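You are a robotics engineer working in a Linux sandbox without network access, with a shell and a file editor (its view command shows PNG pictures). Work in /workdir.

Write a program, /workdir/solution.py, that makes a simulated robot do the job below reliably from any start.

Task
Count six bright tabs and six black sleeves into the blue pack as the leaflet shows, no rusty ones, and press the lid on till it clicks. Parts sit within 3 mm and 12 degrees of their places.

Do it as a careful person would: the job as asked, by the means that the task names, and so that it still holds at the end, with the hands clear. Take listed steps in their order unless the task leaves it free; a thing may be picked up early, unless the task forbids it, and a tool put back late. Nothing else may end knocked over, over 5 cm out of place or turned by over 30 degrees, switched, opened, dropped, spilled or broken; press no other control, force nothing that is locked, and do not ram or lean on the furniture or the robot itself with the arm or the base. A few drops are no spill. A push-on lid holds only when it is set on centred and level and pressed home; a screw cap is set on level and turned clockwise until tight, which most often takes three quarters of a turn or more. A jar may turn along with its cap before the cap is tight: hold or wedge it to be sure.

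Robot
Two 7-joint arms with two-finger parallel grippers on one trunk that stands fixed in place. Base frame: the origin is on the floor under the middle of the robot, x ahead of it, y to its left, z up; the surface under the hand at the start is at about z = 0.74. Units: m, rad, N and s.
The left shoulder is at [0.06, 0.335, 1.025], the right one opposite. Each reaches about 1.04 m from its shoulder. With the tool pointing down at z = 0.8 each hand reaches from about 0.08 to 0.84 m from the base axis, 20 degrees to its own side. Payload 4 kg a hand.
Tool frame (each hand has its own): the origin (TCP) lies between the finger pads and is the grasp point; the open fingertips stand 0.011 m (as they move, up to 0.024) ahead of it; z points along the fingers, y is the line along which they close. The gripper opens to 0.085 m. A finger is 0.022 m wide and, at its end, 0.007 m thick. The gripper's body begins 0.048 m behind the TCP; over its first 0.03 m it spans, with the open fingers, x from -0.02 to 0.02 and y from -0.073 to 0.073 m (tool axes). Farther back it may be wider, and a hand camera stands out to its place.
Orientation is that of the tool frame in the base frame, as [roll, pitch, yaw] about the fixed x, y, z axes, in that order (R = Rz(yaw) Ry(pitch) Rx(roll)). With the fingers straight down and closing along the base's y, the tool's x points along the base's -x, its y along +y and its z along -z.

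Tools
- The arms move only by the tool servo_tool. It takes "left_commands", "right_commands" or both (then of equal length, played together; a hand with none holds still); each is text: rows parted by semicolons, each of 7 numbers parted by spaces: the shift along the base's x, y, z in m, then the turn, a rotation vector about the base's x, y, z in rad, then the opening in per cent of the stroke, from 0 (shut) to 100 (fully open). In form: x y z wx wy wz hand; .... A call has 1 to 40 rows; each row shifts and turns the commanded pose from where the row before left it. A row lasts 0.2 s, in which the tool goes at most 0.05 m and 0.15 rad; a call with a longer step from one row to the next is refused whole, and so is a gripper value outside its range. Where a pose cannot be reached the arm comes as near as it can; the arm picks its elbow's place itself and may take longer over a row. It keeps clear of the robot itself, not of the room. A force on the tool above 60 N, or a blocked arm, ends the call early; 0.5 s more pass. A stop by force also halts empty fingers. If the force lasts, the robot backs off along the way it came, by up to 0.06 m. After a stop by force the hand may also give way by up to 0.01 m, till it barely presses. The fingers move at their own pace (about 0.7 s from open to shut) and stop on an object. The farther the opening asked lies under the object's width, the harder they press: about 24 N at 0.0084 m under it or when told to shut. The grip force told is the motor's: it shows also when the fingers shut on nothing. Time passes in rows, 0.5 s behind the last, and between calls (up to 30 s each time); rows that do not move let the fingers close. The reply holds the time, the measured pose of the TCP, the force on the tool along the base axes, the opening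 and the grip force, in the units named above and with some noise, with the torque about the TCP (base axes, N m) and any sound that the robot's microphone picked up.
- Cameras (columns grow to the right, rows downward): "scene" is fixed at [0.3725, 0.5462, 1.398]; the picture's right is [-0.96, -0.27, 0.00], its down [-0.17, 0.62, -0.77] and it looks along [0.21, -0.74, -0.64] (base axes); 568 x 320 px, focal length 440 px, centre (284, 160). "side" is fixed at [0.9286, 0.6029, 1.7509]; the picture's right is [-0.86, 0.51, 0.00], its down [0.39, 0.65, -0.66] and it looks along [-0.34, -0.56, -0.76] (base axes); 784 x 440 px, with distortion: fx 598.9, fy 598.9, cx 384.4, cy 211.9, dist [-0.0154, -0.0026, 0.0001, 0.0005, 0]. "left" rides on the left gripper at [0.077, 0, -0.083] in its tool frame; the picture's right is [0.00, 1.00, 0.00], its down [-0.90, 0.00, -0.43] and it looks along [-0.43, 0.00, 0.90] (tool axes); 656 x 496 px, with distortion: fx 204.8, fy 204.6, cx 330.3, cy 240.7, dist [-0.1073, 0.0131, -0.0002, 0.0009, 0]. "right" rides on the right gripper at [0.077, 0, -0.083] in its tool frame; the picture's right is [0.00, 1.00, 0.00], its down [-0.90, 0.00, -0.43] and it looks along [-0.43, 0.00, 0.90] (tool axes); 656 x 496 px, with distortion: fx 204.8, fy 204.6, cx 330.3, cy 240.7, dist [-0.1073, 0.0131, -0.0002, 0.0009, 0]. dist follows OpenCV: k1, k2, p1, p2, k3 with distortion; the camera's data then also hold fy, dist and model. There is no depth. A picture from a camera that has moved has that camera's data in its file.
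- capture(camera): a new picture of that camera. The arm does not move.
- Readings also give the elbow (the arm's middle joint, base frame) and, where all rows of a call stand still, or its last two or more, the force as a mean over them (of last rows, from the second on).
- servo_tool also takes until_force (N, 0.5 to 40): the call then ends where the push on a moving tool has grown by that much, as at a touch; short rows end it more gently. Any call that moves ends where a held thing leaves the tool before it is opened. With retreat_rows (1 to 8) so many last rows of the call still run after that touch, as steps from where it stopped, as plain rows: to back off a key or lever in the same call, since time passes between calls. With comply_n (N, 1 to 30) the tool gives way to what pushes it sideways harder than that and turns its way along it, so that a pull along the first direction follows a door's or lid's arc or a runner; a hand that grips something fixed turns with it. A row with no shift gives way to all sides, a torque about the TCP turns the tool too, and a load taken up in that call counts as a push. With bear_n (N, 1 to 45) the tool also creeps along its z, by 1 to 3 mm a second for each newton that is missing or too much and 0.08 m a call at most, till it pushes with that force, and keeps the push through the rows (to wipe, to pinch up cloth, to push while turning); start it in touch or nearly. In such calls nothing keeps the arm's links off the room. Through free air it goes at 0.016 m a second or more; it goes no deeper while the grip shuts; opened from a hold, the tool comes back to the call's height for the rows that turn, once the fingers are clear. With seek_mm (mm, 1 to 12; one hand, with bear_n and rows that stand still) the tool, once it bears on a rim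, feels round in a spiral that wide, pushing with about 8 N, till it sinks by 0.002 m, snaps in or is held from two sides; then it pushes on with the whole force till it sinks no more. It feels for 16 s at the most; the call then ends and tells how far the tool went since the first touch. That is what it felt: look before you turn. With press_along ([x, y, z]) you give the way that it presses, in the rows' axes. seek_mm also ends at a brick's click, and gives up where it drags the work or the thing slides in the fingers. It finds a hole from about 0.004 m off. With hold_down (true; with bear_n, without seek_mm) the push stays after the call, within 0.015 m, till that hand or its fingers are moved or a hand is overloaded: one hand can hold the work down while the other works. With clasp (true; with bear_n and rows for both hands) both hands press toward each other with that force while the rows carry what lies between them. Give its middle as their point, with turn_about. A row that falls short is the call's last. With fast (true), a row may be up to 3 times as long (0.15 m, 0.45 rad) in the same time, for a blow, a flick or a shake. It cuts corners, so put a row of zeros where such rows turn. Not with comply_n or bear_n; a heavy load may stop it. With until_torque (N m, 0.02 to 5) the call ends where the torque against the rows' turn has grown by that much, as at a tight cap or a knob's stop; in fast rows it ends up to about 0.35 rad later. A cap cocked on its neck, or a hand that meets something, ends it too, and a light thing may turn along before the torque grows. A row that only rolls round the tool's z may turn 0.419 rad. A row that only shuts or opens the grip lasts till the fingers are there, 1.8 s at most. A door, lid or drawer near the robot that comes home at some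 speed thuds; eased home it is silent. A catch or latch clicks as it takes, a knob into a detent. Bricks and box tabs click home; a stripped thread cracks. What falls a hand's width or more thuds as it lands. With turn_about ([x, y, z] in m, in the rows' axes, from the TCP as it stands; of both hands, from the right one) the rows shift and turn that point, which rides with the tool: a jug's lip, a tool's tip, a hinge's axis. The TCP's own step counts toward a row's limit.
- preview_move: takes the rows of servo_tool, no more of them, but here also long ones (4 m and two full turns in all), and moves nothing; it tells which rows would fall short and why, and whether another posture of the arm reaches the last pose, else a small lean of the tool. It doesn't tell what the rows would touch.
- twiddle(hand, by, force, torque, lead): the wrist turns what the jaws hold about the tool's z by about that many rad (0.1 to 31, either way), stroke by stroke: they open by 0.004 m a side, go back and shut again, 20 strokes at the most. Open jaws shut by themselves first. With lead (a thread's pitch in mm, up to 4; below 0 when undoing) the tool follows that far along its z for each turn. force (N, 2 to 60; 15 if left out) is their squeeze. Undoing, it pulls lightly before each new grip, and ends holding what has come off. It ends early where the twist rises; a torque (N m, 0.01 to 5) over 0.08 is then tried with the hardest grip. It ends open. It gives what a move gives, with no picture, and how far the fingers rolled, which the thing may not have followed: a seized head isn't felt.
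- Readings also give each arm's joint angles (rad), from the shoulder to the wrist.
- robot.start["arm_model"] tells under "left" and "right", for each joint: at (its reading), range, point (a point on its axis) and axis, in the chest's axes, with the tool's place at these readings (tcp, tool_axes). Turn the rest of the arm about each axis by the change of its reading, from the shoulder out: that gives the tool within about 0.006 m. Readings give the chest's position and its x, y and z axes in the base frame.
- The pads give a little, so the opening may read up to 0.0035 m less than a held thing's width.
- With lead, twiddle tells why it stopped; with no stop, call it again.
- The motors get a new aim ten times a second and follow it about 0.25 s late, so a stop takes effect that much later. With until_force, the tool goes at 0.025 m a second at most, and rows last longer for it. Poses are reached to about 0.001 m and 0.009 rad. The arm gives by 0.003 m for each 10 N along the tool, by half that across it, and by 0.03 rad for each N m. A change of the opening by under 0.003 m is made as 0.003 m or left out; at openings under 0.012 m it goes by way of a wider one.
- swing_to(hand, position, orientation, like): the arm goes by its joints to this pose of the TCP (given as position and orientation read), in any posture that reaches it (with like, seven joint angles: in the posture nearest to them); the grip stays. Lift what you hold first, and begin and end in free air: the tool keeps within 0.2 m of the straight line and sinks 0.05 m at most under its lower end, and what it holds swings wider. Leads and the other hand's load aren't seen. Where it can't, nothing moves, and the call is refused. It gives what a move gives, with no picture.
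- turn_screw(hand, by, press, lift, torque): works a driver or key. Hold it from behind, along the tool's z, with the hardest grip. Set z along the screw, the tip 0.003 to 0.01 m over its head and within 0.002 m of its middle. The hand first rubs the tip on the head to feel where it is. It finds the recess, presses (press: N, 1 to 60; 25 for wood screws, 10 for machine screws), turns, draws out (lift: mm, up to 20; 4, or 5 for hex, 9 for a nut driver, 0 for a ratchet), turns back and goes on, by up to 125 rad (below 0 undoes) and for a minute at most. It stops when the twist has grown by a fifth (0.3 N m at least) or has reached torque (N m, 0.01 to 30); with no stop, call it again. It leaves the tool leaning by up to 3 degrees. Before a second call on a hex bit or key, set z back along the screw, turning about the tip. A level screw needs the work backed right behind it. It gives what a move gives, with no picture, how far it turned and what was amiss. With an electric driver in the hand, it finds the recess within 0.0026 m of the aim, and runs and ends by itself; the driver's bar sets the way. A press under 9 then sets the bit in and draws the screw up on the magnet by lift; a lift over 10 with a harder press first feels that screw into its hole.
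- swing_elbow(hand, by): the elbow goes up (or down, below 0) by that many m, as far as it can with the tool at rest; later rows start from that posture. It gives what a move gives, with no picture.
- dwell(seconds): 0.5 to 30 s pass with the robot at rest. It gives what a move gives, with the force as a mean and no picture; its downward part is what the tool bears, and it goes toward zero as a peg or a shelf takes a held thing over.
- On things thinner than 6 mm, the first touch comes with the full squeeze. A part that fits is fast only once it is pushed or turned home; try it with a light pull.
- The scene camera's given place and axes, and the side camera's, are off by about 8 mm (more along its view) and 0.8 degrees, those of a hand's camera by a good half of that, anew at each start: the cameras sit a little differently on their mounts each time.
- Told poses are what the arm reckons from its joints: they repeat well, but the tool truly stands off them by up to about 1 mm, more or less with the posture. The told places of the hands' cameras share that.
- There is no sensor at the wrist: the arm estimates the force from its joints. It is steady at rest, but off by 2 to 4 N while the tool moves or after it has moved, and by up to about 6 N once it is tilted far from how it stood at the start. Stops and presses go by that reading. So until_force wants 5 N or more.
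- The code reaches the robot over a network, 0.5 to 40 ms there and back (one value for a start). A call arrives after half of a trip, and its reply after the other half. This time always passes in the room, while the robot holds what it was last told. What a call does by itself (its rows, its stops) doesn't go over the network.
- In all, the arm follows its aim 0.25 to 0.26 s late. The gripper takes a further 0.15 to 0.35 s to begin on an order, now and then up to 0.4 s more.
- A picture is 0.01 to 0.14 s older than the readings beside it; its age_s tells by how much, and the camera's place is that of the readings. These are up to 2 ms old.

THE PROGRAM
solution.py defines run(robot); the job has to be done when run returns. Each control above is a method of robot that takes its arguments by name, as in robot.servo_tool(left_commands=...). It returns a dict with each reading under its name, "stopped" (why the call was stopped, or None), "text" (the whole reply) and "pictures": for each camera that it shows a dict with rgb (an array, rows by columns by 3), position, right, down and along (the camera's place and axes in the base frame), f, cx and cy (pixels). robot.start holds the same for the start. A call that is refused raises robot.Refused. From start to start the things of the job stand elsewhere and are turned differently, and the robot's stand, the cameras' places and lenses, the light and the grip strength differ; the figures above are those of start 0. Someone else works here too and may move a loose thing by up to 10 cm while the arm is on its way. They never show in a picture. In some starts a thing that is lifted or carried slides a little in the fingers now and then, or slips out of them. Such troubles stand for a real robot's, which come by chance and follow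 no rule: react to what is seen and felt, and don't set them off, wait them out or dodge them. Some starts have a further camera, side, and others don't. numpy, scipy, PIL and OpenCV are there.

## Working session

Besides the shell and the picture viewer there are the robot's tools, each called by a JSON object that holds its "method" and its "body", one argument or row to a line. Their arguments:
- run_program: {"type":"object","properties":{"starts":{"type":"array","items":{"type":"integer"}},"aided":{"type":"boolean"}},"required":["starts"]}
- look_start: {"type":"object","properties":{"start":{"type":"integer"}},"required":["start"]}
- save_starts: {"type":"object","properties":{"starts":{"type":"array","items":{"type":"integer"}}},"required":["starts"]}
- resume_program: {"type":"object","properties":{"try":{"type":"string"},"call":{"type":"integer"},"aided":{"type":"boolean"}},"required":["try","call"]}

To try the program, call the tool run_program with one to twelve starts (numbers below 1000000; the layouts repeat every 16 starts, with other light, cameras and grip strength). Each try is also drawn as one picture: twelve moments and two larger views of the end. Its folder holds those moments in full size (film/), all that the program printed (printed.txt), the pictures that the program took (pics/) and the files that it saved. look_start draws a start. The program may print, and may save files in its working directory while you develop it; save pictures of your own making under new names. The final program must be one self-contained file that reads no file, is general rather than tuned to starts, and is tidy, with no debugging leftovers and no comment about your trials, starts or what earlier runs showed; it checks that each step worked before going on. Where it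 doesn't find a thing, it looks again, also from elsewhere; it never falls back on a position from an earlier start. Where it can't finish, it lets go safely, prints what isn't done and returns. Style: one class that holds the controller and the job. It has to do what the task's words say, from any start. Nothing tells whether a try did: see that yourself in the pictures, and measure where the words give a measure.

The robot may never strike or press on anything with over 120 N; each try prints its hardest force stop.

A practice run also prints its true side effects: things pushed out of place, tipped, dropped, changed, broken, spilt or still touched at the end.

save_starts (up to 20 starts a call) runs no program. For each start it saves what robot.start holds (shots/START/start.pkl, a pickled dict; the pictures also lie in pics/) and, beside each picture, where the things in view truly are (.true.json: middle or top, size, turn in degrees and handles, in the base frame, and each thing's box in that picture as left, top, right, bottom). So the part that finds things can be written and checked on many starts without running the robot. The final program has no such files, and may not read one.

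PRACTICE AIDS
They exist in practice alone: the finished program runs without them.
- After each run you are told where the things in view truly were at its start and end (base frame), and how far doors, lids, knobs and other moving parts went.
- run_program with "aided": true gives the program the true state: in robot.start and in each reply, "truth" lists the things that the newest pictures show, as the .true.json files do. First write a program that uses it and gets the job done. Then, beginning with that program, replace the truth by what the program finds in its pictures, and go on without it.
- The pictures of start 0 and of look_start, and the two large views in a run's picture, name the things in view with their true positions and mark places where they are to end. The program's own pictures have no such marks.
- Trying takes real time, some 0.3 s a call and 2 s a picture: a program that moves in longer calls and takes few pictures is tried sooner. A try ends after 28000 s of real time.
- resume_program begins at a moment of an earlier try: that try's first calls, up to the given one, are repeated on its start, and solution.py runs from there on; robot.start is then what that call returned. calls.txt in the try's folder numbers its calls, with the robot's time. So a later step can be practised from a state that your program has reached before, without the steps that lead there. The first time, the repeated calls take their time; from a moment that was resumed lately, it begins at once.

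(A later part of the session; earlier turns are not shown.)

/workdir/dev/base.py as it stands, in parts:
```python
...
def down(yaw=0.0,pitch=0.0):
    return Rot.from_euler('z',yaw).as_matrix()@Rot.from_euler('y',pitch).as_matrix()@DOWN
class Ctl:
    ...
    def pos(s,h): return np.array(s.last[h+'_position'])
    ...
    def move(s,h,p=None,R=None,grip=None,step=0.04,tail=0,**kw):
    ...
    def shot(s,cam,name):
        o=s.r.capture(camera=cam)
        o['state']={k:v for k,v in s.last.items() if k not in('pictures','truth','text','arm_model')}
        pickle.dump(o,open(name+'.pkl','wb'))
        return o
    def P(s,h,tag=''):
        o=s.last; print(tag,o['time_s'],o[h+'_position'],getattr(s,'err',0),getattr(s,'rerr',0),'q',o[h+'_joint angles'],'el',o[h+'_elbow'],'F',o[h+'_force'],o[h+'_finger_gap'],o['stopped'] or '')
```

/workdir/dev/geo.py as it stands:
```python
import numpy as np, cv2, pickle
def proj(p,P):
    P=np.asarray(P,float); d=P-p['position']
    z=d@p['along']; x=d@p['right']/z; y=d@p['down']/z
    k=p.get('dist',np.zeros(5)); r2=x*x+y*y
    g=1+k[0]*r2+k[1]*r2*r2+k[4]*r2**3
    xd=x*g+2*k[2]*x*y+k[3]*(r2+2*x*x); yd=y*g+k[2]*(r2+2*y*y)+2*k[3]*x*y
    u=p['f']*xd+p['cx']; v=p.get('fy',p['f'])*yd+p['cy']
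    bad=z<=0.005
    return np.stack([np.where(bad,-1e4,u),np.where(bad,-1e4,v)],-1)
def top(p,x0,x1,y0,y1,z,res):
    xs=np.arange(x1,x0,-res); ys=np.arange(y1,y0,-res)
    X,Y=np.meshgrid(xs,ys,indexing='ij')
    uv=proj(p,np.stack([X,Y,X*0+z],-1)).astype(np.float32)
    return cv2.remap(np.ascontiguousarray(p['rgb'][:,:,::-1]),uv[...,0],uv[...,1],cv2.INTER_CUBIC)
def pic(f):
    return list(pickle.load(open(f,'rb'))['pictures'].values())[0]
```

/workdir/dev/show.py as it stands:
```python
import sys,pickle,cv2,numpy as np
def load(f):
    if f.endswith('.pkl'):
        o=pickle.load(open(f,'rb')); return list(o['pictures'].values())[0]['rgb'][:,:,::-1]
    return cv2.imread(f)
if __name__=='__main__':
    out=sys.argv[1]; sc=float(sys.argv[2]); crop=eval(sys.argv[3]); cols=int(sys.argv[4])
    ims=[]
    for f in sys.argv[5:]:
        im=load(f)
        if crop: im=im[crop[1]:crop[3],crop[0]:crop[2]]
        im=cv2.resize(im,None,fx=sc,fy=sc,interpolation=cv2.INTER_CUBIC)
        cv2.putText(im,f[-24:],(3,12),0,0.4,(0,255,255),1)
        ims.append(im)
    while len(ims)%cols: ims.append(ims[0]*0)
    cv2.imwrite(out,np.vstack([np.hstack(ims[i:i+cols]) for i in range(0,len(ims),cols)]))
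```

```bash
cd /workdir
cat dev/base.py > solution.py; cat >> solution.py <<'E'
SH={'left':np.array([0.06,0.335,1.0247]),'right':np.array([0.06,-0.335,1.0247])}
SG={'left':1,'right':-1}
def reach(h,p,R): return np.linalg.norm(np.array(p)-0.3095*R[:,2]-SH[h])
def leaned(h,p,yaw,lim=0.715):
    d=np.array(p)-SH[h]; d[2]=0; d/=np.linalg.norm(d); ax=np.cross([0,0,-1],d)
    for a in np.arange(0,0.9,0.05):
        R=Rot.from_rotvec(ax*a).as_matrix()@down(yaw)
        if reach(h,p,R)<lim: break
    return R
def run(robot):
    c=Ctl(robot); t0=time.time()
    T=robot.start['truth']
    def home(h):
        s=SG[h]
        c.last=robot.swing_to(hand=h,position=[0.40,s*0.27,1.0],orientation=list(Rot.from_matrix(down(s*1.57)).as_euler('xyz')),like=[s*0.2*1 if h=='left' else 0.2,0.15,0,1.86,0,1.13,1.4]); c.P(h,'home')
    home('right'); home('left')
    pk=[t for t in T if t['name']=='blue pack']
    if not pk:
        c.move('right',[0.6,-0.1,0.95],down(0)); T=c.shot('right','find')['truth']; pk=[t for t in T if t['name']=='blue pack']
    a=np.radians(pk[0]['yaw']); U=np.array([np.cos(a),np.sin(a),0]); V=np.array([-U[1],U[0],0]); O=np.array(pk[0]['centre'])*[1,1,0]+0.03*V
    B=lambda u,v,z: O+u*U+v*V+[0,0,z]
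    y0=a+np.pi/2
    sl=[t for t in T if 'sleeve' in t['name']]; lid=[t for t in T if 'lid' in t['name']][0]
    cur={'left':1.57,'right':-1.57}
    def go(h,p,yaw,name=None,R=None,grip=None):
        while abs(yaw-cur[h])>2.5:
            cur[h]+=np.sign(yaw-cur[h])*2.0; q=c.pos(h); c.move(h,q,leaned(h,q,cur[h]))
        cur[h]=yaw
        c.move(h,p,leaned(h,p,yaw) if R is None else R,grip=grip,tail=2)
        if name: c.P(h,name); c.shot(h,name)
    for h in ('right','left'):
        s=SG[h]
        for i,(u,v) in enumerate(((0.20,-0.03),(0.20,0.12),(0.0,0.12),(0.0,-0.03))):
            p=B(-s*u,v,0.90); go(h,p,y0+s*0.15,f'sur_{h}_{i}',grip=100)
        go(h,B(-s*0.03,0.0,0.82),y0+s*0.15,f'cal_{h}_0',grip=100)
        go(h,B(s*0.0,-0.03,0.82),y0+s*1.57,f'cal_{h}_1',grip=15)
        go(h,B(-s*0.03,-0.06,0.82),y0+s*3.14,f'cal_{h}_2',grip=50)
        go(h,B(-s*0.09,-0.03,0.82),y0+s*4.5,f'cal_{h}_3',grip=100)
        go(h,B(-s*0.185,-0.045,0.81),y0+s*1.57,f'rack_{h}',grip=15)
        for i,t in enumerate(sl):
            p=np.array(t['centre'])
            if (p[1]>0)!=(s>0): continue
            yaw=y0+s*0.6
            q=p+0.05*np.array([np.cos(yaw),np.sin(yaw),0]); q[2]=0.815
            go(h,q,yaw,f'sl_{i}_a',grip=100)
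            yaw=s*((s*np.radians(t['yaw'])-0.2)%np.pi+0.2)
            q=p.copy(); q[2]=0.815
            if (p-O)@V<0.08 or abs(yaw)<1.8: go(h,q,yaw,f'sl_{i}_b',grip=25)
        p=np.array(lid['centre'])
        if (p[1]>0)==(s>0):
            ly=np.radians(lid['yaw']); ly=s*((s*ly-0.2)%np.pi+0.2)
            go(h,p*[1,1,0]+[0,0,0.86],y0+s*0.15,'lid_a',grip=100)
            go(h,p*[1,1,0]+[0,0,0.83],ly,'lid_b',grip=100)
        go(h,c.pos(h)*[1,1,0]+[0,0,0.9],s*1.57)
        go(h,[0.40,s*0.27,1.0],s*1.57); c.P(h,'park')
    print(time.time()-t0)
E
```

```text
(no output)
```

{"method": "run_program", "body": {
  "starts": [0,9,11],
  "aided": true
}}

```text
start 0: the program ran to its end; ended at 97 s after 70 calls; force stops 0; side effects: none; picture: runs/005_start0/film.png
truly, at the start (base frame, m): bright steel tab middle [0.616, 0.158, 0.764], turned -93.0 degrees; black plastic sleeve middle [0.746, 0.126, 0.759], turned 126.0 degrees; black plastic sleeve middle [0.511, -0.006, 0.75], turned -22.0 degrees; bright steel tab middle [0.663, 0.102, 0.764], turned -93.0 degrees; black plastic sleeve middle [0.579, 0.15, 0.759], turned -87.0 degrees; black plastic sleeve middle [0.761, -0.034, 0.75], turned -63.0 degrees; black plastic sleeve middle [0.56, -0.292, 0.759], turned -106.0 degrees; black plastic sleeve middle [0.524, -0.158, 0.759], turned -37.0 degrees; clear pack lid middle [0.715, -0.154, 0.765], turned -112.0 degrees; rusty reject tab middle [0.612, 0.087, 0.764], turned -93.0 degrees; blue pack middle [0.607, -0.08, 0.755], turned -93.0 degrees; counting work board middle [0.637, -0.082, 0.75], turned -93.0 degrees
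truly, at the end (base frame, m): bright steel tab middle [0.616, 0.158, 0.764], turned -93.0 degrees; black plastic sleeve middle [0.746, 0.126, 0.759], turned 126.0 degrees; bright steel tab middle [0.61, 0.051, 0.764], turned -93.0 degrees; black plastic sleeve middle [0.511, -0.006, 0.75], turned -22.0 degrees; bright steel tab middle [0.663, 0.102, 0.764], turned -93.0 degrees; black plastic sleeve middle [0.579, 0.15, 0.759], turned -87.0 degrees; black plastic sleeve middle [0.761, -0.034, 0.75], turned -63.0 degrees; bright steel tab middle [0.592, -0.247, 0.764], turned -93.0 degrees; bright steel tab middle [0.59, -0.283, 0.764], turned -93.0 degrees; black plastic sleeve middle [0.56, -0.292, 0.759], turned -106.0 degrees; black plastic sleeve middle [0.524, -0.158, 0.759], turned -37.0 degrees; bright steel tab middle [0.639, -0.304, 0.764], turned -93.0 degrees; clear pack lid middle [0.715, -0.154, 0.765], turned -112.0 degrees; rusty reject tab middle [0.643, -0.232, 0.764], turned -93.0 degrees; rusty reject tab middle [0.612, 0.087, 0.764], turned -93.0 degrees; blue pack middle [0.607, -0.08, 0.755], turned -93.0 degrees
, 1.2182] F [-0.1, -2.2, -0.1] 0.0851 
park 60.6 [0.3997, -0.27, 0.9999] [-0.3  0.  -0.1] [-5.  2. -5.] q [0.082, 0.147, -0.106, 1.857, 0.023, 1.14, 1.368] el [0.1212, -0.33, 1.4411] F [-0.5, -0.7, 0.0] 0.0851 
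sur_left_0 63.7 [0.618, 0.1208, 0.8992] [ 0.5  1.1 -0.8] [-2.  4. -1.] q [0.208, 0.827, -0.318, 1.117, 0.243, 1.236, 2.538] el [0.3631, 0.272, 1.3109] F [0.5, 0.1, 0.7] 0.0851 
sur_left_1 65.4 [0.7672, 0.112, 0.9009] [-0.1  0.1  0.9] [ 1. -2. -1.] q [0.216, 1.068, -0.307, 0.613, 0.288, 1.283, 2.651] el [0.4201, 0.256, 1.229] F [0.0, 0.7, -1.1] 0.0851 
sur_left_2 67.7 [0.7568, -0.0886, 0.9] [ 0.  -0.7  0. ] [-1.  1.  2.] q [0.473, 1.138, -0.297, 0.513, 0.3, 1.112, 2.416] el [0.402, 0.1609, 1.203] F [0.3, 1.1, -0.3] 0.0851 
sur_left_3 69.4 [0.607, -0.0797, 0.9003] [0.  0.3 0.3] [-4. -2. -0.] q [0.567, 1.084, -0.302, 0.557, 0.265, 1.518, 2.318] el [0.376, 0.135, 1.223] F [1.0, 0.3, 0.0] 0.0851 
cal_left_0 70.9 [0.6385, -0.0518, 0.8196] [-0.  -0.2 -0.4] [ 4.  0. -0.] q [0.518, 1.176, -0.257, 0.604, 0.243, 1.382, 2.377] el [0.4, 0.1431, 1.188] F [0.1, 0.2, 0.8] 0.0851 
cal_left_1 74.0 [0.6073, -0.0805, 0.8201] [ 0.3 -0.5  0.1] [ 4.  0. -4.] q [0.632, 1.127, -0.035, 0.689, 0.037, 1.326, 0.972] el [0.37, 0.1101, 1.206] F [0.1, 1.0, 0.1] 0.0127 
cal_left_2 77.4 [0.5783, -0.0474, 0.8198] [-0.3  1.1 -0.2] [-4. -2.  5.] q [0.745, 0.997, 0.29, 1.0, -0.264, 1.173, -0.433] el [0.3239, 0.094, 1.2519] F [0.6, 0.2, 0.1] 0.0428 
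cal_left_3 80.3 [0.6112, 0.009, 0.8199] [-0.5 -0.9 -0.1] [ 2. -1. -2.] q [0.752, 1.023, 0.557, 1.021, -0.501, 1.218, -1.555] el [0.328, 0.088, 1.241] F [0.4, -1.8, 0.1] 0.0851 
rack_left 86.1 [0.602, 0.1051, 0.8104] [ 0.3 -0.4  0.4] [-0. -2. -1.] q [0.344, 0.885, -0.094, 1.271, 0.089, 0.99, 1.173] el [0.3679, 0.226, 1.292] F [0.4, -0.4, 0.7] 0.0127 
sl_0_a 88.4 [0.7884, 0.1523, 0.8147] [-0.3  0.3 -0.3] [ 4.  2. -1.] q [0.173, 1.232, -0.304, 0.513, 0.304, 1.272, 2.271] el [0.451, 0.267, 1.1671] F [0.5, 0.7, 0.0] 0.0851 
sl_2_a 90.4 [0.6215, 0.176, 0.8159] [-0.2 -0.   0.9] [-3. -2.  1.] q [0.098, 0.892, -0.33, 1.285, 0.3, 1.009, 2.124] el [0.3851, 0.3043, 1.2899] F [-0.4, 0.2, 0.0] 0.0851 
sl_2_b 92.9 [0.5801, 0.1502, 0.815] [1.1 0.2 0. ] [-4. -4.  1.] q [0.305, 0.801, -0.042, 1.435, 0.035, 0.902, 1.161] el [0.3489, 0.244, 1.3179] F [0.1, 0.2, -0.4] 0.0207 
park 96.5 [0.3991, 0.2695, 0.9995] [-0.9 -0.5 -0.5] [ 0. -1.  3.] q [0.098, 0.145, -0.086, 1.862, 0.014, 1.136, 1.381] el [0.12, 0.33, 1.4409] F [-0.3, -0.2, 1.4] 0.0213 
140.63015365600586

start 9: the program ran to its end; ended at 129 s after 74 calls; force stops 0; side effects: none; picture: runs/005_start9/film.png
truly, at the start (base frame, m): bright steel tab middle [0.674, 0.107, 0.764], turned -94.0 degrees; black plastic sleeve middle [0.641, -0.23, 0.759], turned 29.0 degrees; black plastic sleeve middle [0.52, -0.177, 0.75], turned -2.0 degrees; bright steel tab middle [0.72, 0.05, 0.764], turned -94.0 degrees; black plastic sleeve middle [0.748, 0.049, 0.759], turned -13.0 degrees; black plastic sleeve middle [0.742, -0.261, 0.759], turned 34.0 degrees; black plastic sleeve middle [0.603, -0.085, 0.759], turned -84.0 degrees; black plastic sleeve middle [0.572, -0.122, 0.744], turned 76.0 degrees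; clear pack lid middle [0.756, -0.107, 0.765], turned -82.0 degrees; rusty reject tab middle [0.669, 0.036, 0.764], turned -94.0 degrees; blue pack middle [0.663, -0.131, 0.755], turned -94.0 degrees; counting work board middle [0.693, -0.133, 0.75], turned -94.0 degrees
truly, at the end (base frame, m): bright steel tab middle [0.674, 0.107, 0.764], turned -94.0 degrees; black plastic sleeve middle [0.641, -0.23, 0.759], turned 29.0 degrees; bright steel tab middle [0.667, 0.0, 0.764], turned -94.0 degrees; black plastic sleeve middle [0.52, -0.177, 0.75], turned -2.0 degrees; bright steel tab middle [0.72, 0.05, 0.764], turned -94.0 degrees; black plastic sleeve middle [0.748, 0.049, 0.759], turned -13.0 degrees; black plastic sleeve middle [0.742, -0.261, 0.759], turned 34.0 degrees; bright steel tab middle [0.646, -0.298, 0.764], turned -94.0 degrees; bright steel tab middle [0.644, -0.334, 0.764], turned -94.0 degrees; black plastic sleeve middle [0.603, -0.085, 0.759], turned -84.0 degrees; black plastic sleeve middle [0.572, -0.122, 0.744], turned 76.0 degrees; bright steel tab middle [0.692, -0.355, 0.764], turned -94.0 degrees; clear pack lid middle [0.756, -0.107, 0.765], turned -82.0 degrees; rusty reject tab middle [0.697, -0.283, 0.764], turned -94.0 degrees; blue pack middle [0.663, -0.131, 0.755], turned -94.0 degrees; counting work board middle [0.693, -0.133, 0.75], turned -94.0 degrees
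0.7, 0.2] 0.0852 
lid_b 85.1 [0.7563, -0.1068, 0.8302] [0.3 0.2 0.2] [ 1.  0. -1.] q [0.271, 1.189, -0.166, 0.536, 0.159, 1.323, 1.353] el [0.4368, -0.2311, 1.183] F [1.4, 1.0, -0.7] 0.0852 
park 89.7 [0.3998, -0.2706, 0.9994] [-0.2 -0.6 -0.6] [3. 4. 1.] q [0.0, 0.154, -0.19, 1.855, 0.028, 1.14, 1.372] el [0.1228, -0.3349, 1.441] F [1.1, 1.6, -0.2] 0.0852 
sur_left_0 92.8 [0.6774, 0.0691, 0.8998] [ 0.4  0.6 -0.2] [0. 3. 2.] q [0.312, 1.042, -0.307, 0.653, 0.264, 1.475, 2.562] el [0.4069, 0.2239, 1.2388] F [-1.4, -0.6, -0.2] 0.0852 
sur_left_1 94.6 [0.8262, 0.0578, 0.9007] [-0.4 -0.2  0.7] [2. 3. 1.] q [0.274, 1.145, -0.304, 0.497, 0.307, 1.124, 2.635] el [0.43, 0.2321, 1.201] F [2.1, -0.3, 0.8] 0.0852 
sur_left_2 96.6 [0.8125, -0.142, 0.8999] [-0.1 -0.5 -0.1] [ 1. -3. -3.] q [0.496, 1.194, -0.286, 0.515, 0.328, 0.801, 2.403] el [0.4059, 0.149, 1.1809] F [3.0, 0.6, -0.1] 0.0852 
sur_left_3 98.4 [0.6631, -0.1307, 0.8998] [ 0.1  0.3 -0.2] [-6. -4.  4.] q [0.572, 1.082, -0.3, 0.597, 0.286, 1.23, 2.311] el [0.3739, 0.134, 1.224] F [2.0, -0.3, 0.2] 0.0852 
cal_left_0 100.0 [0.6956, -0.103, 0.8199] [ 0.6  0.2 -0.1] [4. 1. 1.] q [0.531, 1.183, -0.255, 0.621, 0.267, 1.11, 2.37] el [0.3981, 0.138, 1.186] F [1.6, 0.4, -1.3] 0.0852 
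cal_left_1 103.2 [0.662, -0.1308, 0.8203] [-1.   0.2  0.3] [ 2. -2.  3.] q [0.642, 1.178, -0.042, 0.595, 0.044, 1.168, 0.972] el [0.3741, 0.102, 1.1861] F [1.0, 0.8, 0.4] 0.0132 
cal_left_2 106.6 [0.636, -0.0981, 0.8196] [ 0.8  0.9 -0.4] [-1. -2. -6.] q [0.679, 1.194, 0.182, 0.541, -0.173, 1.363, -0.506] el [0.3679, 0.088, 1.1789] F [0.2, -1.6, 0.3] 0.0432 
cal_left_3 109.7 [0.6688, -0.0411, 0.8203] [-0.5  0.1  0.3] [-3. -2. -0.] q [0.637, 1.176, 0.365, 0.597, -0.349, 1.351, -1.719] el [0.3769, 0.103, 1.1841] F [-0.4, -0.7, -0.3] 0.0852 
rack_left 115.6 [0.6608, 0.0541, 0.8102] [-0.1 -0.5  0.2] [-7.  1. -1.] q [0.387, 1.063, -0.106, 0.874, 0.093, 1.206, 1.171] el [0.4021, 0.1959, 1.23] F [-0.2, -1.2, -0.2] 0.0127 
sl_2_a 118.2 [0.7914, 0.0749, 0.815] [0.3 0.6 0. ] [ 3. -6.  1.] q [0.265, 1.203, -0.279, 0.595, 0.293, 1.112, 2.178] el [0.4399, 0.2321, 1.178] F [1.2, -0.8, -1.9] 0.0852 
sl_2_b 122.8 [0.7487, 0.0492, 0.8153] [0.7 0.2 0.3] [-3. -6. -0.] q [0.403, 1.175, 0.075, 0.609, -0.077, 1.204, -0.131] el [0.4188, 0.182, 1.187] F [1.2, -0.8, 0.0] 0.0211 
park 129.0 [0.3986, 0.2702, 1.0] [-1.4  0.2  0. ] [ 3.  6. -4.] q [0.04, 0.15, -0.154, 1.854, 0.028, 1.145, 1.372] el [0.122, 0.3331, 1.4409] F [-0.6, 0.4, -0.2] 0.0211 
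176.03231477737427

start 11: the program ran to its end; ended at 107 s after 73 calls; force stops 0; side effects: none; picture: runs/005_start11/film.png
truly, at the start (base frame, m): bright steel tab middle [0.654, 0.254, 0.764], turned -85.0 degrees; black plastic sleeve middle [0.593, 0.233, 0.759], turned 65.0 degrees; bright steel tab middle [0.663, 0.146, 0.764], turned -85.0 degrees; black plastic sleeve middle [0.576, 0.156, 0.745], turned 98.0 degrees; bright steel tab middle [0.709, 0.205, 0.764], turned -85.0 degrees; black plastic sleeve middle [0.611, 0.326, 0.75], turned -107.0 degrees; black plastic sleeve middle [0.595, -0.111, 0.75], turned 66.0 degrees; bright steel tab middle [0.689, -0.15, 0.764], turned -85.0 degrees; bright steel tab middle [0.692, -0.186, 0.764], turned -85.0 degrees; black plastic sleeve middle [0.658, -0.094, 0.759], turned 73.0 degrees; black plastic sleeve middle [0.851, -0.152, 0.75], turned 115.0 degrees; clear pack lid middle [0.701, -0.316, 0.756], turned -153.0 degrees; rusty reject tab middle [0.737, -0.128, 0.764], turned -85.0 degrees; rusty reject tab middle [0.66, 0.182, 0.764], turned -85.0 degrees; blue pack middle [0.68, 0.016, 0.755], turned -85.0 degrees; counting work board middle [0.71, 0.019, 0.75], turned -85.0 degrees
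truly, at the end (base frame, m): bright steel tab middle [0.654, 0.254, 0.764], turned -85.0 degrees; black plastic sleeve middle [0.593, 0.233, 0.759], turned 65.0 degrees; bright steel tab middle [0.663, 0.146, 0.764], turned -85.0 degrees; black plastic sleeve middle [0.576, 0.156, 0.745], turned 98.0 degrees; bright steel tab middle [0.709, 0.205, 0.764], turned -85.0 degrees; black plastic sleeve middle [0.611, 0.326, 0.75], turned -107.0 degrees; black plastic sleeve middle [0.595, -0.111, 0.75], turned 66.0 degrees; bright steel tab middle [0.689, -0.15, 0.764], turned -85.0 degrees; bright steel tab middle [0.692, -0.186, 0.764], turned -85.0 degrees; black plastic sleeve middle [0.658, -0.094, 0.759], turned 73.0 degrees; black plastic sleeve middle [0.851, -0.152, 0.75], turned 115.0 degrees; bright steel tab middle [0.744, -0.2, 0.764], turned -85.0 degrees; clear pack lid middle [0.701, -0.316, 0.756], turned -153.0 degrees; rusty reject tab middle [0.66, 0.182, 0.764], turned -85.0 degrees; rusty reject tab middle [0.737, -0.128, 0.764], turned -85.0 degrees
.253, 2.698] el [0.431, 0.31, 1.2218] F [-0.1, 1.5, 0.8] 0.0852 
sur_left_2 71.3 [0.8297, 0.029, 0.8998] [ 0.3 -0.1 -0.2] [-1.  2. -1.] q [0.312, 1.136, -0.246, 0.532, 0.251, 1.04, 2.459] el [0.4239, 0.2181, 1.2041] F [1.5, 1.6, 2.7] 0.0852 
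sur_left_3 73.0 [0.6801, 0.0162, 0.9005] [0.1 0.2 0.5] [-1. -4.  1.] q [0.403, 1.063, -0.251, 0.597, 0.225, 1.443, 2.36] el [0.4001, 0.191, 1.2311] F [0.6, 0.1, 0.9] 0.0852 
cal_left_0 74.6 [0.7065, 0.0488, 0.8196] [-0.8  0.3 -0.4] [-1.  0. -0.] q [0.351, 1.155, -0.209, 0.646, 0.197, 1.302, 2.424] el [0.423, 0.203, 1.1961] F [0.9, 1.7, 0.9] 0.0852 
cal_left_1 77.8 [0.6801, 0.0156, 0.8198] [ 0.1 -0.4 -0.2] [2. 4. 0.] q [0.469, 1.173, 0.009, 0.588, -0.009, 1.386, 1.019] el [0.408, 0.1601, 1.1881] F [0.5, 0.4, 2.2] 0.0132 
cal_left_2 81.2 [0.6479, 0.0435, 0.8198] [ 0.4  0.2 -0.2] [2. 0. 0.] q [0.569, 1.037, 0.309, 0.916, -0.281, 1.225, -0.396] el [0.369, 0.1389, 1.238] F [2.1, 0.8, -0.5] 0.042 
cal_left_3 84.2 [0.6717, 0.1054, 0.8198] [-0.5 -0.3 -0.2] [-2. -0.  1.] q [0.56, 1.058, 0.56, 0.941, -0.51, 1.258, -1.539] el [0.375, 0.1401, 1.2291] F [3.5, 1.3, 1.7] 0.0852 
rack_left 90.1 [0.649, 0.1995, 0.8099] [ 0.1  0.5 -0.1] [-2.  5. -2.] q [0.188, 0.922, -0.052, 1.187, 0.044, 1.038, 1.243] el [0.3902, 0.272, 1.28] F [1.7, -0.2, 0.2] 0.0132 
sl_0_a 92.5 [0.6314, 0.264, 0.8153] [-0.2 -0.7  0.3] [3. 0. 4.] q [-0.045, 0.878, -0.307, 1.312, 0.284, 0.993, 2.14] el [0.382, 0.3498, 1.2949] F [2.9, 0.1, 1.2] 0.0849 
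sl_0_b 94.2 [0.5934, 0.2334, 0.815] [0.4 0.4 0. ] [-0. -5. -4.] q [0.061, 0.798, -0.201, 1.466, 0.185, 0.89, 1.693] el [0.3599, 0.3171, 1.32] F [1.0, 0.8, -0.7] 0.0213 
sl_1_a 96.0 [0.6142, 0.1872, 0.815] [-0.4 -0.5  0. ] [1. 5. 0.] q [0.086, 0.876, -0.316, 1.319, 0.288, 0.995, 2.0] el [0.381, 0.3081, 1.2949] F [0.3, 1.1, 1.2] 0.0852 
sl_1_b 98.6 [0.5763, 0.1566, 0.8147] [ 0.3  0.6 -0.3] [ 1. -0.  2.] q [0.3, 0.792, -0.04, 1.454, 0.038, 0.897, 1.077] el [0.348, 0.2471, 1.3201] F [0.5, 1.0, 0.3] 0.0207 
sl_2_a 101.2 [0.6495, 0.357, 0.814] [-0.1 -0.7 -1. ] [0. 0. 0.] q [-0.204, 0.911, -0.314, 1.246, 0.29, 1.028, 2.307] el [0.3829, 0.4032, 1.2841] F [0.8, 0.0, 0.9] 0.0852 
sl_2_b 103.2 [0.6114, 0.326, 0.8158] [0.4 0.  0.8] [ 1. -2. -3.] q [-0.093, 0.813, -0.176, 1.422, 0.162, 0.92, 1.744] el [0.3629, 0.364, 1.315] F [1.9, 0.5, -0.4] 0.0207 
park 106.9 [0.4, 0.2704, 0.9995] [ 0.   0.4 -0.5] [2. 4. 1.] q [-0.005, 0.154, -0.204, 1.854, 0.035, 1.141, 1.36] el [0.1229, 0.336, 1.4408] F [0.5, 1.1, 1.3] 0.0207 
152.72119688987732
```

```bash
cd /workdir; ls runs; cat runs/*_start9/printed.txt | sed -e 's/F \[[^]]*\]//' | cut -c1-230 | head -40
```

```text
002_start0
003_start0
004_start0
005_start0
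005_start11
005_start9
home 12.3 [0.4003, -0.27, 1.0003] 0 0 q [0.176, 0.141, 0.002, 1.861, 0.005, 1.138, 1.395] el [0.12, -0.325, 1.4412]  0.0852 
home 16.1 [0.4004, 0.2703, 0.9998] 0 0 q [0.171, 0.143, 0.0, 1.861, 0.002, 1.138, 1.4] el [0.1199, 0.325, 1.4409]  0.0852 
sur_right_0 19.0 [0.6489, -0.3308, 0.8994] [-0.1 -0.3 -0.6] [2. 4. 0.] q [-0.12, 0.799, -0.243, 1.152, 0.182, 1.211, 2.808] el [0.3579, -0.3718, 1.3189]  0.0852 
sur_right_1 20.8 [0.7979, -0.341, 0.9004] [-0.8 -0.   0.4] [-1. -1. -3.] q [-0.072, 1.054, -0.202, 0.628, 0.19, 1.269, 2.868] el [0.424, -0.3609, 1.2339]  0.0852 
sur_right_2 23.0 [0.8131, -0.1408, 0.8996] [ 0.5  0.7 -0.4] [-2.  5.  2.] q [0.195, 1.101, -0.206, 0.548, 0.199, 1.208, 2.618] el [0.4291, -0.2631, 1.2158]  0.0852 
sur_right_3 24.8 [0.6632, -0.1316, 0.9] [ 0.2 -0.6  0. ] [-1. -5.  0.] q [0.239, 0.909, -0.199, 0.916, 0.164, 1.323, 2.52] el [0.3831, -0.2568, 1.2839]  0.0852 
cal_right_0 26.4 [0.6913, -0.1629, 0.8201] [0.5 0.1 0.1] [-2. -2.  1.] q [0.183, 1.038, -0.197, 0.908, 0.183, 1.21, 2.573] el [0.4169, -0.2689, 1.24]  0.0852 
cal_right_1 29.6 [0.6625, -0.1312, 0.8202] [-0.5 -0.2  0.2] [ 4. -2. -1.] q [0.367, 0.974, 0.12, 1.031, -0.113, 1.141, 1.25] el [0.387, -0.2101, 1.261]  0.0132 
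cal_right_2 33.1 [0.6316, -0.1587, 0.8203] [0.6 0.1 0.3] [ 1.  2. -2.] q [0.522, 0.92, 0.478, 1.229, -0.426, 1.093, -0.08] el [0.355, -0.168, 1.2771]  0.042 
cal_right_3 36.1 [0.6563, -0.2212, 0.8198] [-0.4 -0.4 -0.2] [ 2. -0.  4.] q [0.524, 1.002, 0.768, 1.194, -0.682, 1.197, -1.18] el [0.372, -0.1579, 1.248]  0.0852 
rack_right 42.0 [0.6347, -0.3149, 0.8101] [-0.4 -0.4  0.1] [ 3.  1. -1.] q [0.073, 0.857, 0.098, 1.328, -0.094, 0.963, 1.545] el [0.3781, -0.3121, 1.3]  0.0124 
sl_0_a 44.4 [0.6798, -0.2606, 0.8153] [-0.4  0.4  0.3] [-1.  1.  1.] q [0.044, 0.965, -0.152, 1.082, 0.141, 1.105, 2.279] el [0.405, -0.3211, 1.2649]  0.0852 
sl_0_b 48.4 [0.641, -0.2308, 0.8149] [ 0.  -0.8 -0.1] [ 1.  0. -0.] q [0.339, 0.892, 0.34, 1.267, -0.307, 1.031, 0.548] el [0.372, -0.226, 1.2871]  0.0211 
sl_1_a 52.5 [0.559, -0.208, 0.8155] [-0.2  0.   0.5] [-6. -5.  1.] q [0.129, 0.745, -0.183, 1.576, 0.176, 0.834, 2.091] el [0.3429, -0.299, 1.335]  0.0852 
sl_1_b 57.8 [0.5199, -0.1768, 0.8151] [-0.1  0.2  0.1] [-1. -6.  2.] q [0.632, 0.717, 0.49, 1.709, -0.435, 0.82, 0.021] el [0.2891, -0.1701, 1.34]  0.0208 
sl_3_a 64.0 [0.7819, -0.292, 0.8154] [0.7 0.  0.4] [-5.  0. -7.] q [0.016, 1.234, -0.18, 0.476, 0.178, 1.388, 2.365] el [0.457, -0.3289, 1.165]  0.0848 
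sl_3_b 67.8 [0.7412, -0.2613, 0.8159] [-0.8 -0.3  0.9] [-2. -4. -0.] q [0.14, 1.124, 0.131, 0.709, -0.12, 1.311, 0.543] el [0.4369, -0.283, 1.2059]  0.0211 
sl_4_a 71.6 [0.6414, -0.1152, 0.8143] [-0.8  0.8 -0.7] [-4. -3.  5.] q [0.236, 0.967, -0.265, 1.103, 0.251, 1.1, 1.97] el [0.3972, -0.255, 1.2651]  0.0852 
sl_4_b 73.8 [0.6032, -0.0852, 0.815] [ 0.2 -0.2  0. ] [ 2. -3. -1.] q [0.377, 0.895, -0.087, 1.23, 0.079, 1.016, 1.201] el [0.3671, -0.2139, 1.2889]  0.0211 
sl_5_a 76.0 [0.6111, -0.1533, 0.8151] [-0.1 -0.3  0.1] [ 0. -3.  1.] q [0.164, 0.88, -0.279, 1.302, 0.257, 0.991, 1.986] el [0.3798, -0.283, 1.295]  0.0852 
sl_5_b 78.8 [0.5724, -0.1217, 0.8149] [ 0.4  0.3 -0.1] [ 5. -2. -3.] q [0.393, 0.805, 0.019, 1.424, -0.023, 0.911, 0.958] el [0.342, -0.219, 1.317]  0.0216 
lid_a 82.3 [0.7554, -0.108, 0.8596] [-0.6 -1.  -0.4] [-1.  0.  3.] q [0.215, 1.119, -0.347, 0.635, 0.333, 1.271, 2.499] el [0.4298, -0.255, 1.211]  0.0852 
lid_b 85.1 [0.7563, -0.1068, 0.8302] [0.3 0.2 0.2] [ 1.  0. -1.] q [0.271, 1.189, -0.166, 0.536, 0.159, 1.323, 1.353] el [0.4368, -0.2311, 1.183]  0.0852 
park 89.7 [0.3998, -0.2706, 0.9994] [-0.2 -0.6 -0.6] [3. 4. 1.] q [0.0, 0.154, -0.19, 1.855, 0.028, 1.14, 1.372] el [0.1228, -0.3349, 1.441]  0.0852 
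sur_left_0 92.8 [0.6774, 0.0691, 0.8998] [ 0.4  0.6 -0.2] [0. 3. 2.] q [0.312, 1.042, -0.307, 0.653, 0.264, 1.475, 2.562] el [0.4069, 0.2239, 1.2388]  0.0852 
sur_left_1 94.6 [0.8262, 0.0578, 0.9007] [-0.4 -0.2  0.7] [2. 3. 1.] q [0.274, 1.145, -0.304, 0.497, 0.307, 1.124, 2.635] el [0.43, 0.2321, 1.201]  0.0852 
sur_left_2 96.6 [0.8125, -0.142, 0.8999] [-0.1 -0.5 -0.1] [ 1. -3. -3.] q [0.496, 1.194, -0.286, 0.515, 0.328, 0.801, 2.403] el [0.4059, 0.149, 1.1809]  0.0852 
sur_left_3 98.4 [0.6631, -0.1307, 0.8998] [ 0.1  0.3 -0.2] [-6. -4.  4.] q [0.572, 1.082, -0.3, 0.597, 0.286, 1.23, 2.311] el [0.3739, 0.134, 1.224]  0.0852 
cal_left_0 100.0 [0.6956, -0.103, 0.8199] [ 0.6  0.2 -0.1] [4. 1. 1.] q [0.531, 1.183, -0.255, 0.621, 0.267, 1.11, 2.37] el [0.3981, 0.138, 1.186]  0.0852 
cal_left_1 103.2 [0.662, -0.1308, 0.8203] [-1.   0.2  0.3] [ 2. -2.  3.] q [0.642, 1.178, -0.042, 0.595, 0.044, 1.168, 0.972] el [0.3741, 0.102, 1.1861]  0.0132 
cal_left_2 106.6 [0.636, -0.0981, 0.8196] [ 0.8  0.9 -0.4] [-1. -2. -6.] q [0.679, 1.194, 0.182, 0.541, -0.173, 1.363, -0.506] el [0.3679, 0.088, 1.1789]  0.0432 
cal_left_3 109.7 [0.6688, -0.0411, 0.8203] [-0.5  0.1  0.3] [-3. -2. -0.] q [0.637, 1.176, 0.365, 0.597, -0.349, 1.351, -1.719] el [0.3769, 0.103, 1.1841]  0.0852 
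rack_left 115.6 [0.6608, 0.0541, 0.8102] [-0.1 -0.5  0.2] [-7.  1. -1.] q [0.387, 1.063, -0.106, 0.874, 0.093, 1.206, 1.171] el [0.4021, 0.1959, 1.23]  0.0127 
sl_2_a 118.2 [0.7914, 0.0749, 0.815] [0.3 0.6 0. ] [ 3. -6.  1.] q [0.265, 1.203, -0.279, 0.595, 0.293, 1.112, 2.178] el [0.4399, 0.2321, 1.178]  0.0852 
sl_2_b 122.8 [0.7487, 0.0492, 0.8153] [0.7 0.2 0.3] [-3. -6. -0.] q [0.403, 1.175, 0.075, 0.609, -0.077, 1.204, -0.131] el [0.4188, 0.182, 1.187]  0.0211 
park 129.0 [0.3986, 0.2702, 1.0] [-1.4  0.2  0. ] [ 3.  6. -4.] q [0.04, 0.15, -0.154, 1.854, 0.028, 1.145, 1.372] el [0.122, 0.3331, 1.4409]  0.0211 
176.03231477737427
```

```bash
cd /workdir
cp solution.py dev/collect.py
python3 - <<'E'
import sys; sys.path.insert(0,'dev')
from show import *
R='runs/005_start11/'
def z(f,c,s):
    a=load(R+f+'.pkl')[c[1]:c[3],c[0]:c[2]]
    return cv2.resize(a,None,fx=s,fy=s,interpolation=cv2.INTER_CUBIC)
a=z('cal_left_0',(140,120,500,270),4.6)
b=z('cal_left_1',(240,100,420,350),4.6); c=z('rack_left',(240,100,420,350),4.6)
cv2.imwrite('dev/a.png',a)
cv2.imwrite('dev/b.png',np.hstack([b,c]))
E
```

```text
(no output)
```

View /workdir/dev/a.png

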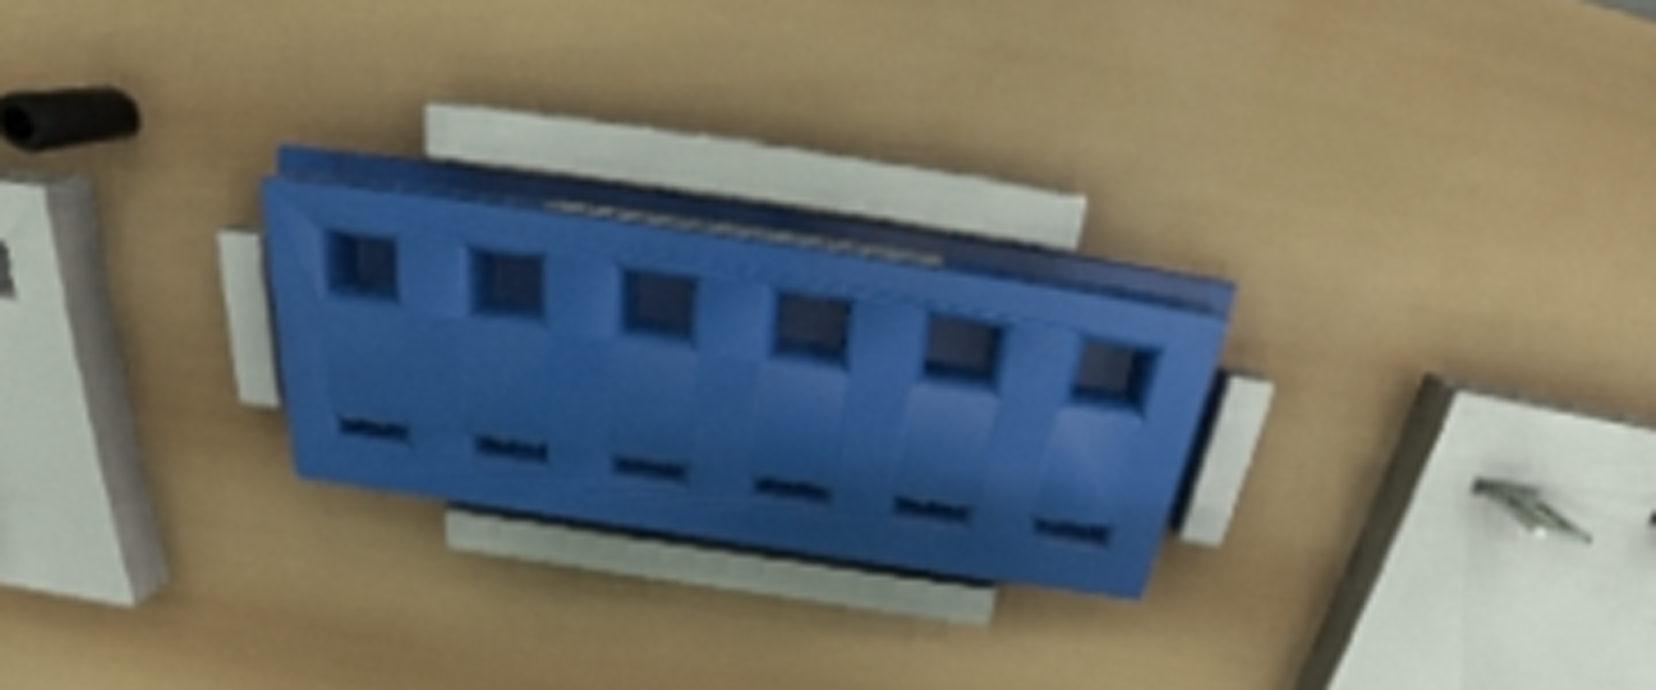

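View /workdir/dev/b.png

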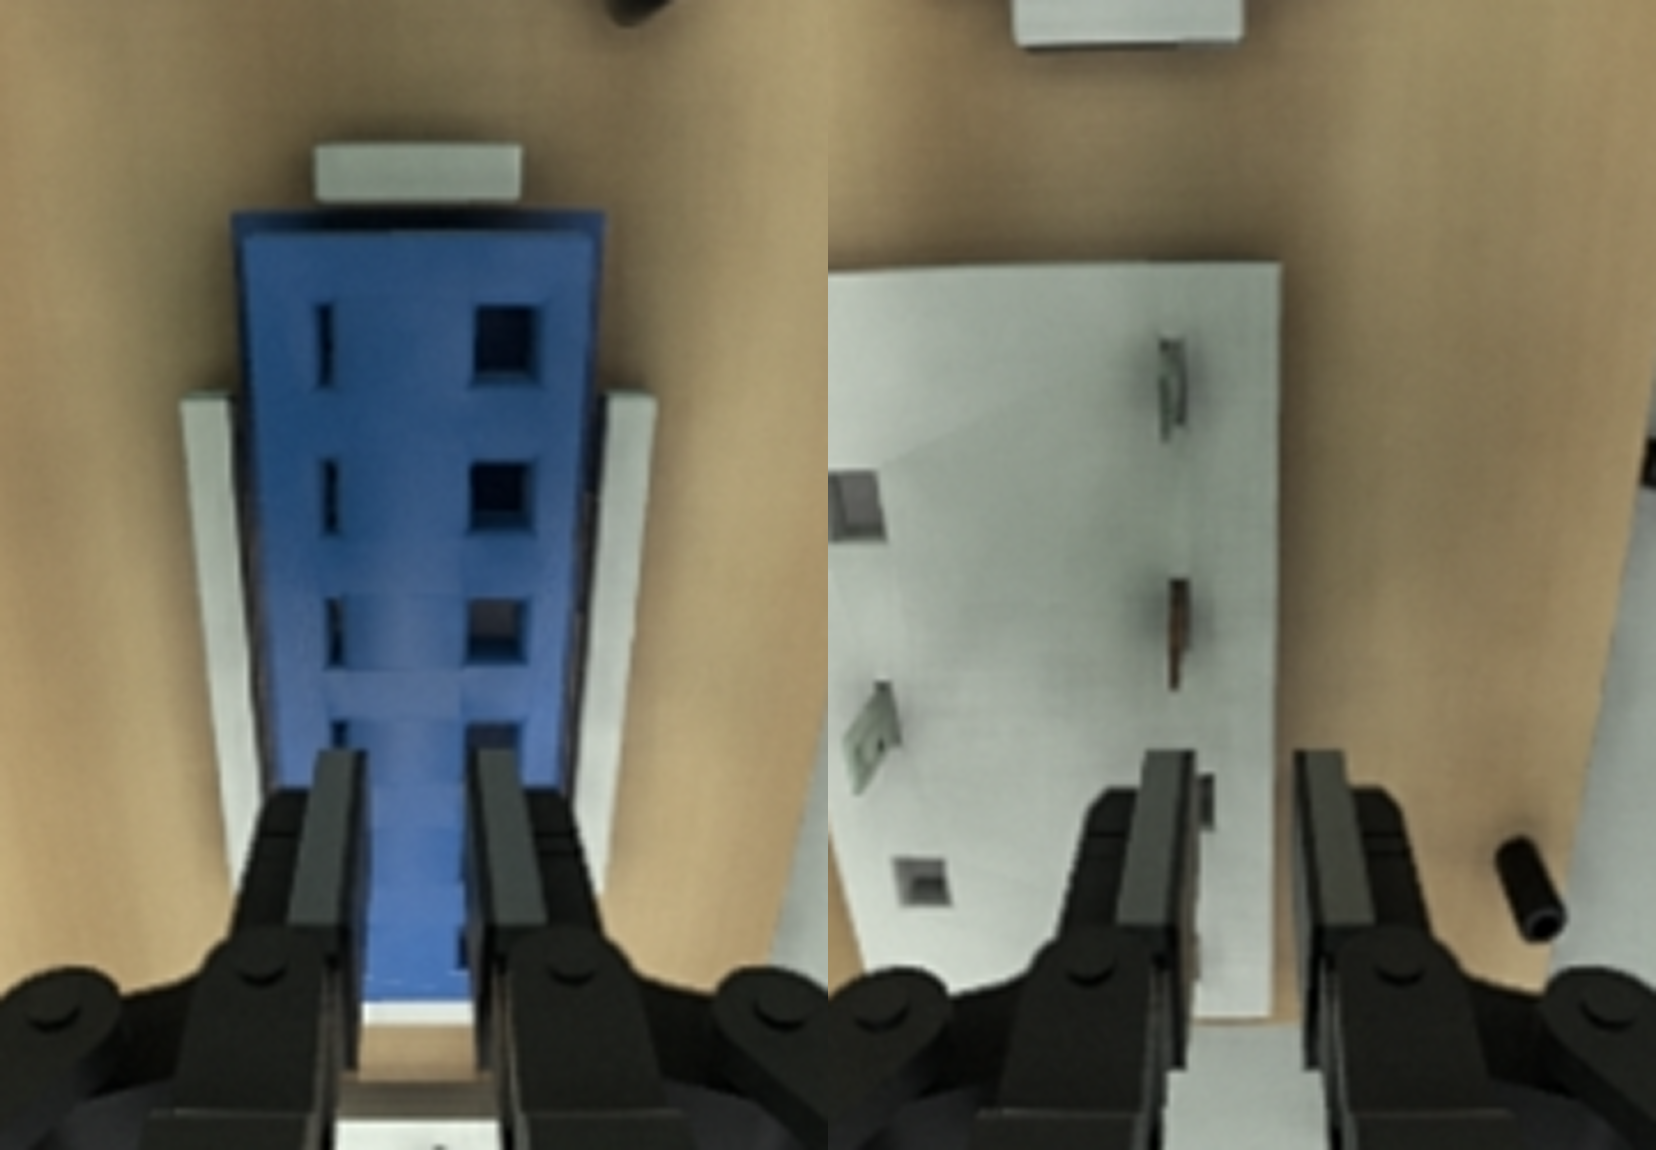

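```bash
cd /workdir; python3 - <<'E'
import sys,glob; sys.path.insert(0,'dev')
from geo import *
from scipy.spatial.transform import Rotation as Rot
for h in ('left','right'):
  for st in (0,9,11):
    T=[];W=[]
    for f in glob.glob(f'runs/005_start{st}/*.pkl'):
        o=pickle.load(open(f,'rb'))
        if h not in o['pictures']: continue
        p=o['pictures'][h]; s=o['state']
        R=Rot.from_euler('xyz',s[h+'_orientation']).as_matrix(); C=np.stack([p['right'],p['down'],p['along']],1)
        T.append(R.T@(p['position']-s[h+'_position'])*1000); W.append((R.T@C).ravel())
    print(h,st,np.round(np.mean(T,0),2),np.round(np.std(T,0),2),np.round(np.mean(W,0),4),np.round(np.std(W,0).max(),4))
# rectified pack and rack
o=pickle.load(open('runs/005_start11/cal_left_0.pkl','rb')); p=o['pictures']['left']
a=np.radians(-85); U=np.array([np.cos(a),np.sin(a),0]); V=np.array([-U[1],U[0],0]); O=np.array([0.71,0.019,0])
def rect(p,u0,u1,v0,v1,z,res):
    uu,vv=np.meshgrid(np.arange(u0,u1,res),np.arange(v1,v0,-res))
    uv=proj(p,O+uu[...,None]*U+vv[...,None]*V+[0,0,z]).astype(np.float32)
    im=cv2.remap(np.ascontiguousarray(p['rgb'][:,:,::-1]),uv[...,0],uv[...,1],cv2.INTER_CUBIC)
    for u in np.arange(np.ceil(u0*100),u1*100): cv2.line(im,(int((u/100-u0)/res),0),(int((u/100-u0)/res),8 if u%5 else 20),(0,0,255))
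    for v in np.arange(np.ceil(v0*100),v1*100): cv2.line(im,(0,int((v1-v/100)/res)),(8 if v%5 else 20,int((v1-v/100)/res)),(0,0,255))
    return im
cv2.imwrite('dev/a.png',rect(p,-0.27,0.13,-0.08,0.05,0.761,0.00025))
E
```

```text
left 0 [ 77.46   0.87 -82.27] [0.18 0.15 0.11] [ 1.200e-03 -9.027e-01 -4.304e-01  1.000e+00  1.400e-03 -0.000e+00
  6.000e-04 -4.304e-01  9.027e-01] 0.0008
left 9 [ 77.43   0.92 -82.22] [0.12 0.12 0.13] [-1.200e-03 -9.028e-01 -4.301e-01  1.000e+00 -1.200e-03 -4.000e-04
 -2.000e-04 -4.301e-01  9.028e-01] 0.0008
left 11 [ 77.51   0.84 -82.23] [0.13 0.15 0.13] [-4.000e-04 -9.026e-01 -4.306e-01  1.000e+00 -4.000e-04 -2.000e-04
 -0.000e+00 -4.306e-01  9.026e-01] 0.0006
right 0 [ 75.46  -0.36 -81.23] [0.13 0.14 0.1 ] [ 1.500e-03 -9.025e-01 -4.307e-01  1.000e+00  1.500e-03  2.000e-04
  4.000e-04 -4.307e-01  9.025e-01] 0.0007
right 9 [ 75.46  -0.28 -81.32] [0.15 0.11 0.16] [-1.000e-03 -9.029e-01 -4.299e-01  1.000e+00 -1.100e-03 -0.000e+00
 -4.000e-04 -4.299e-01  9.029e-01] 0.001
right 11 [ 75.49  -0.25 -81.21] [0.18 0.19 0.15] [-3.000e-04 -9.027e-01 -4.302e-01  1.000e+00 -3.000e-04 -1.000e-04
 -0.000e+00 -4.302e-01  9.027e-01] 0.0007
```

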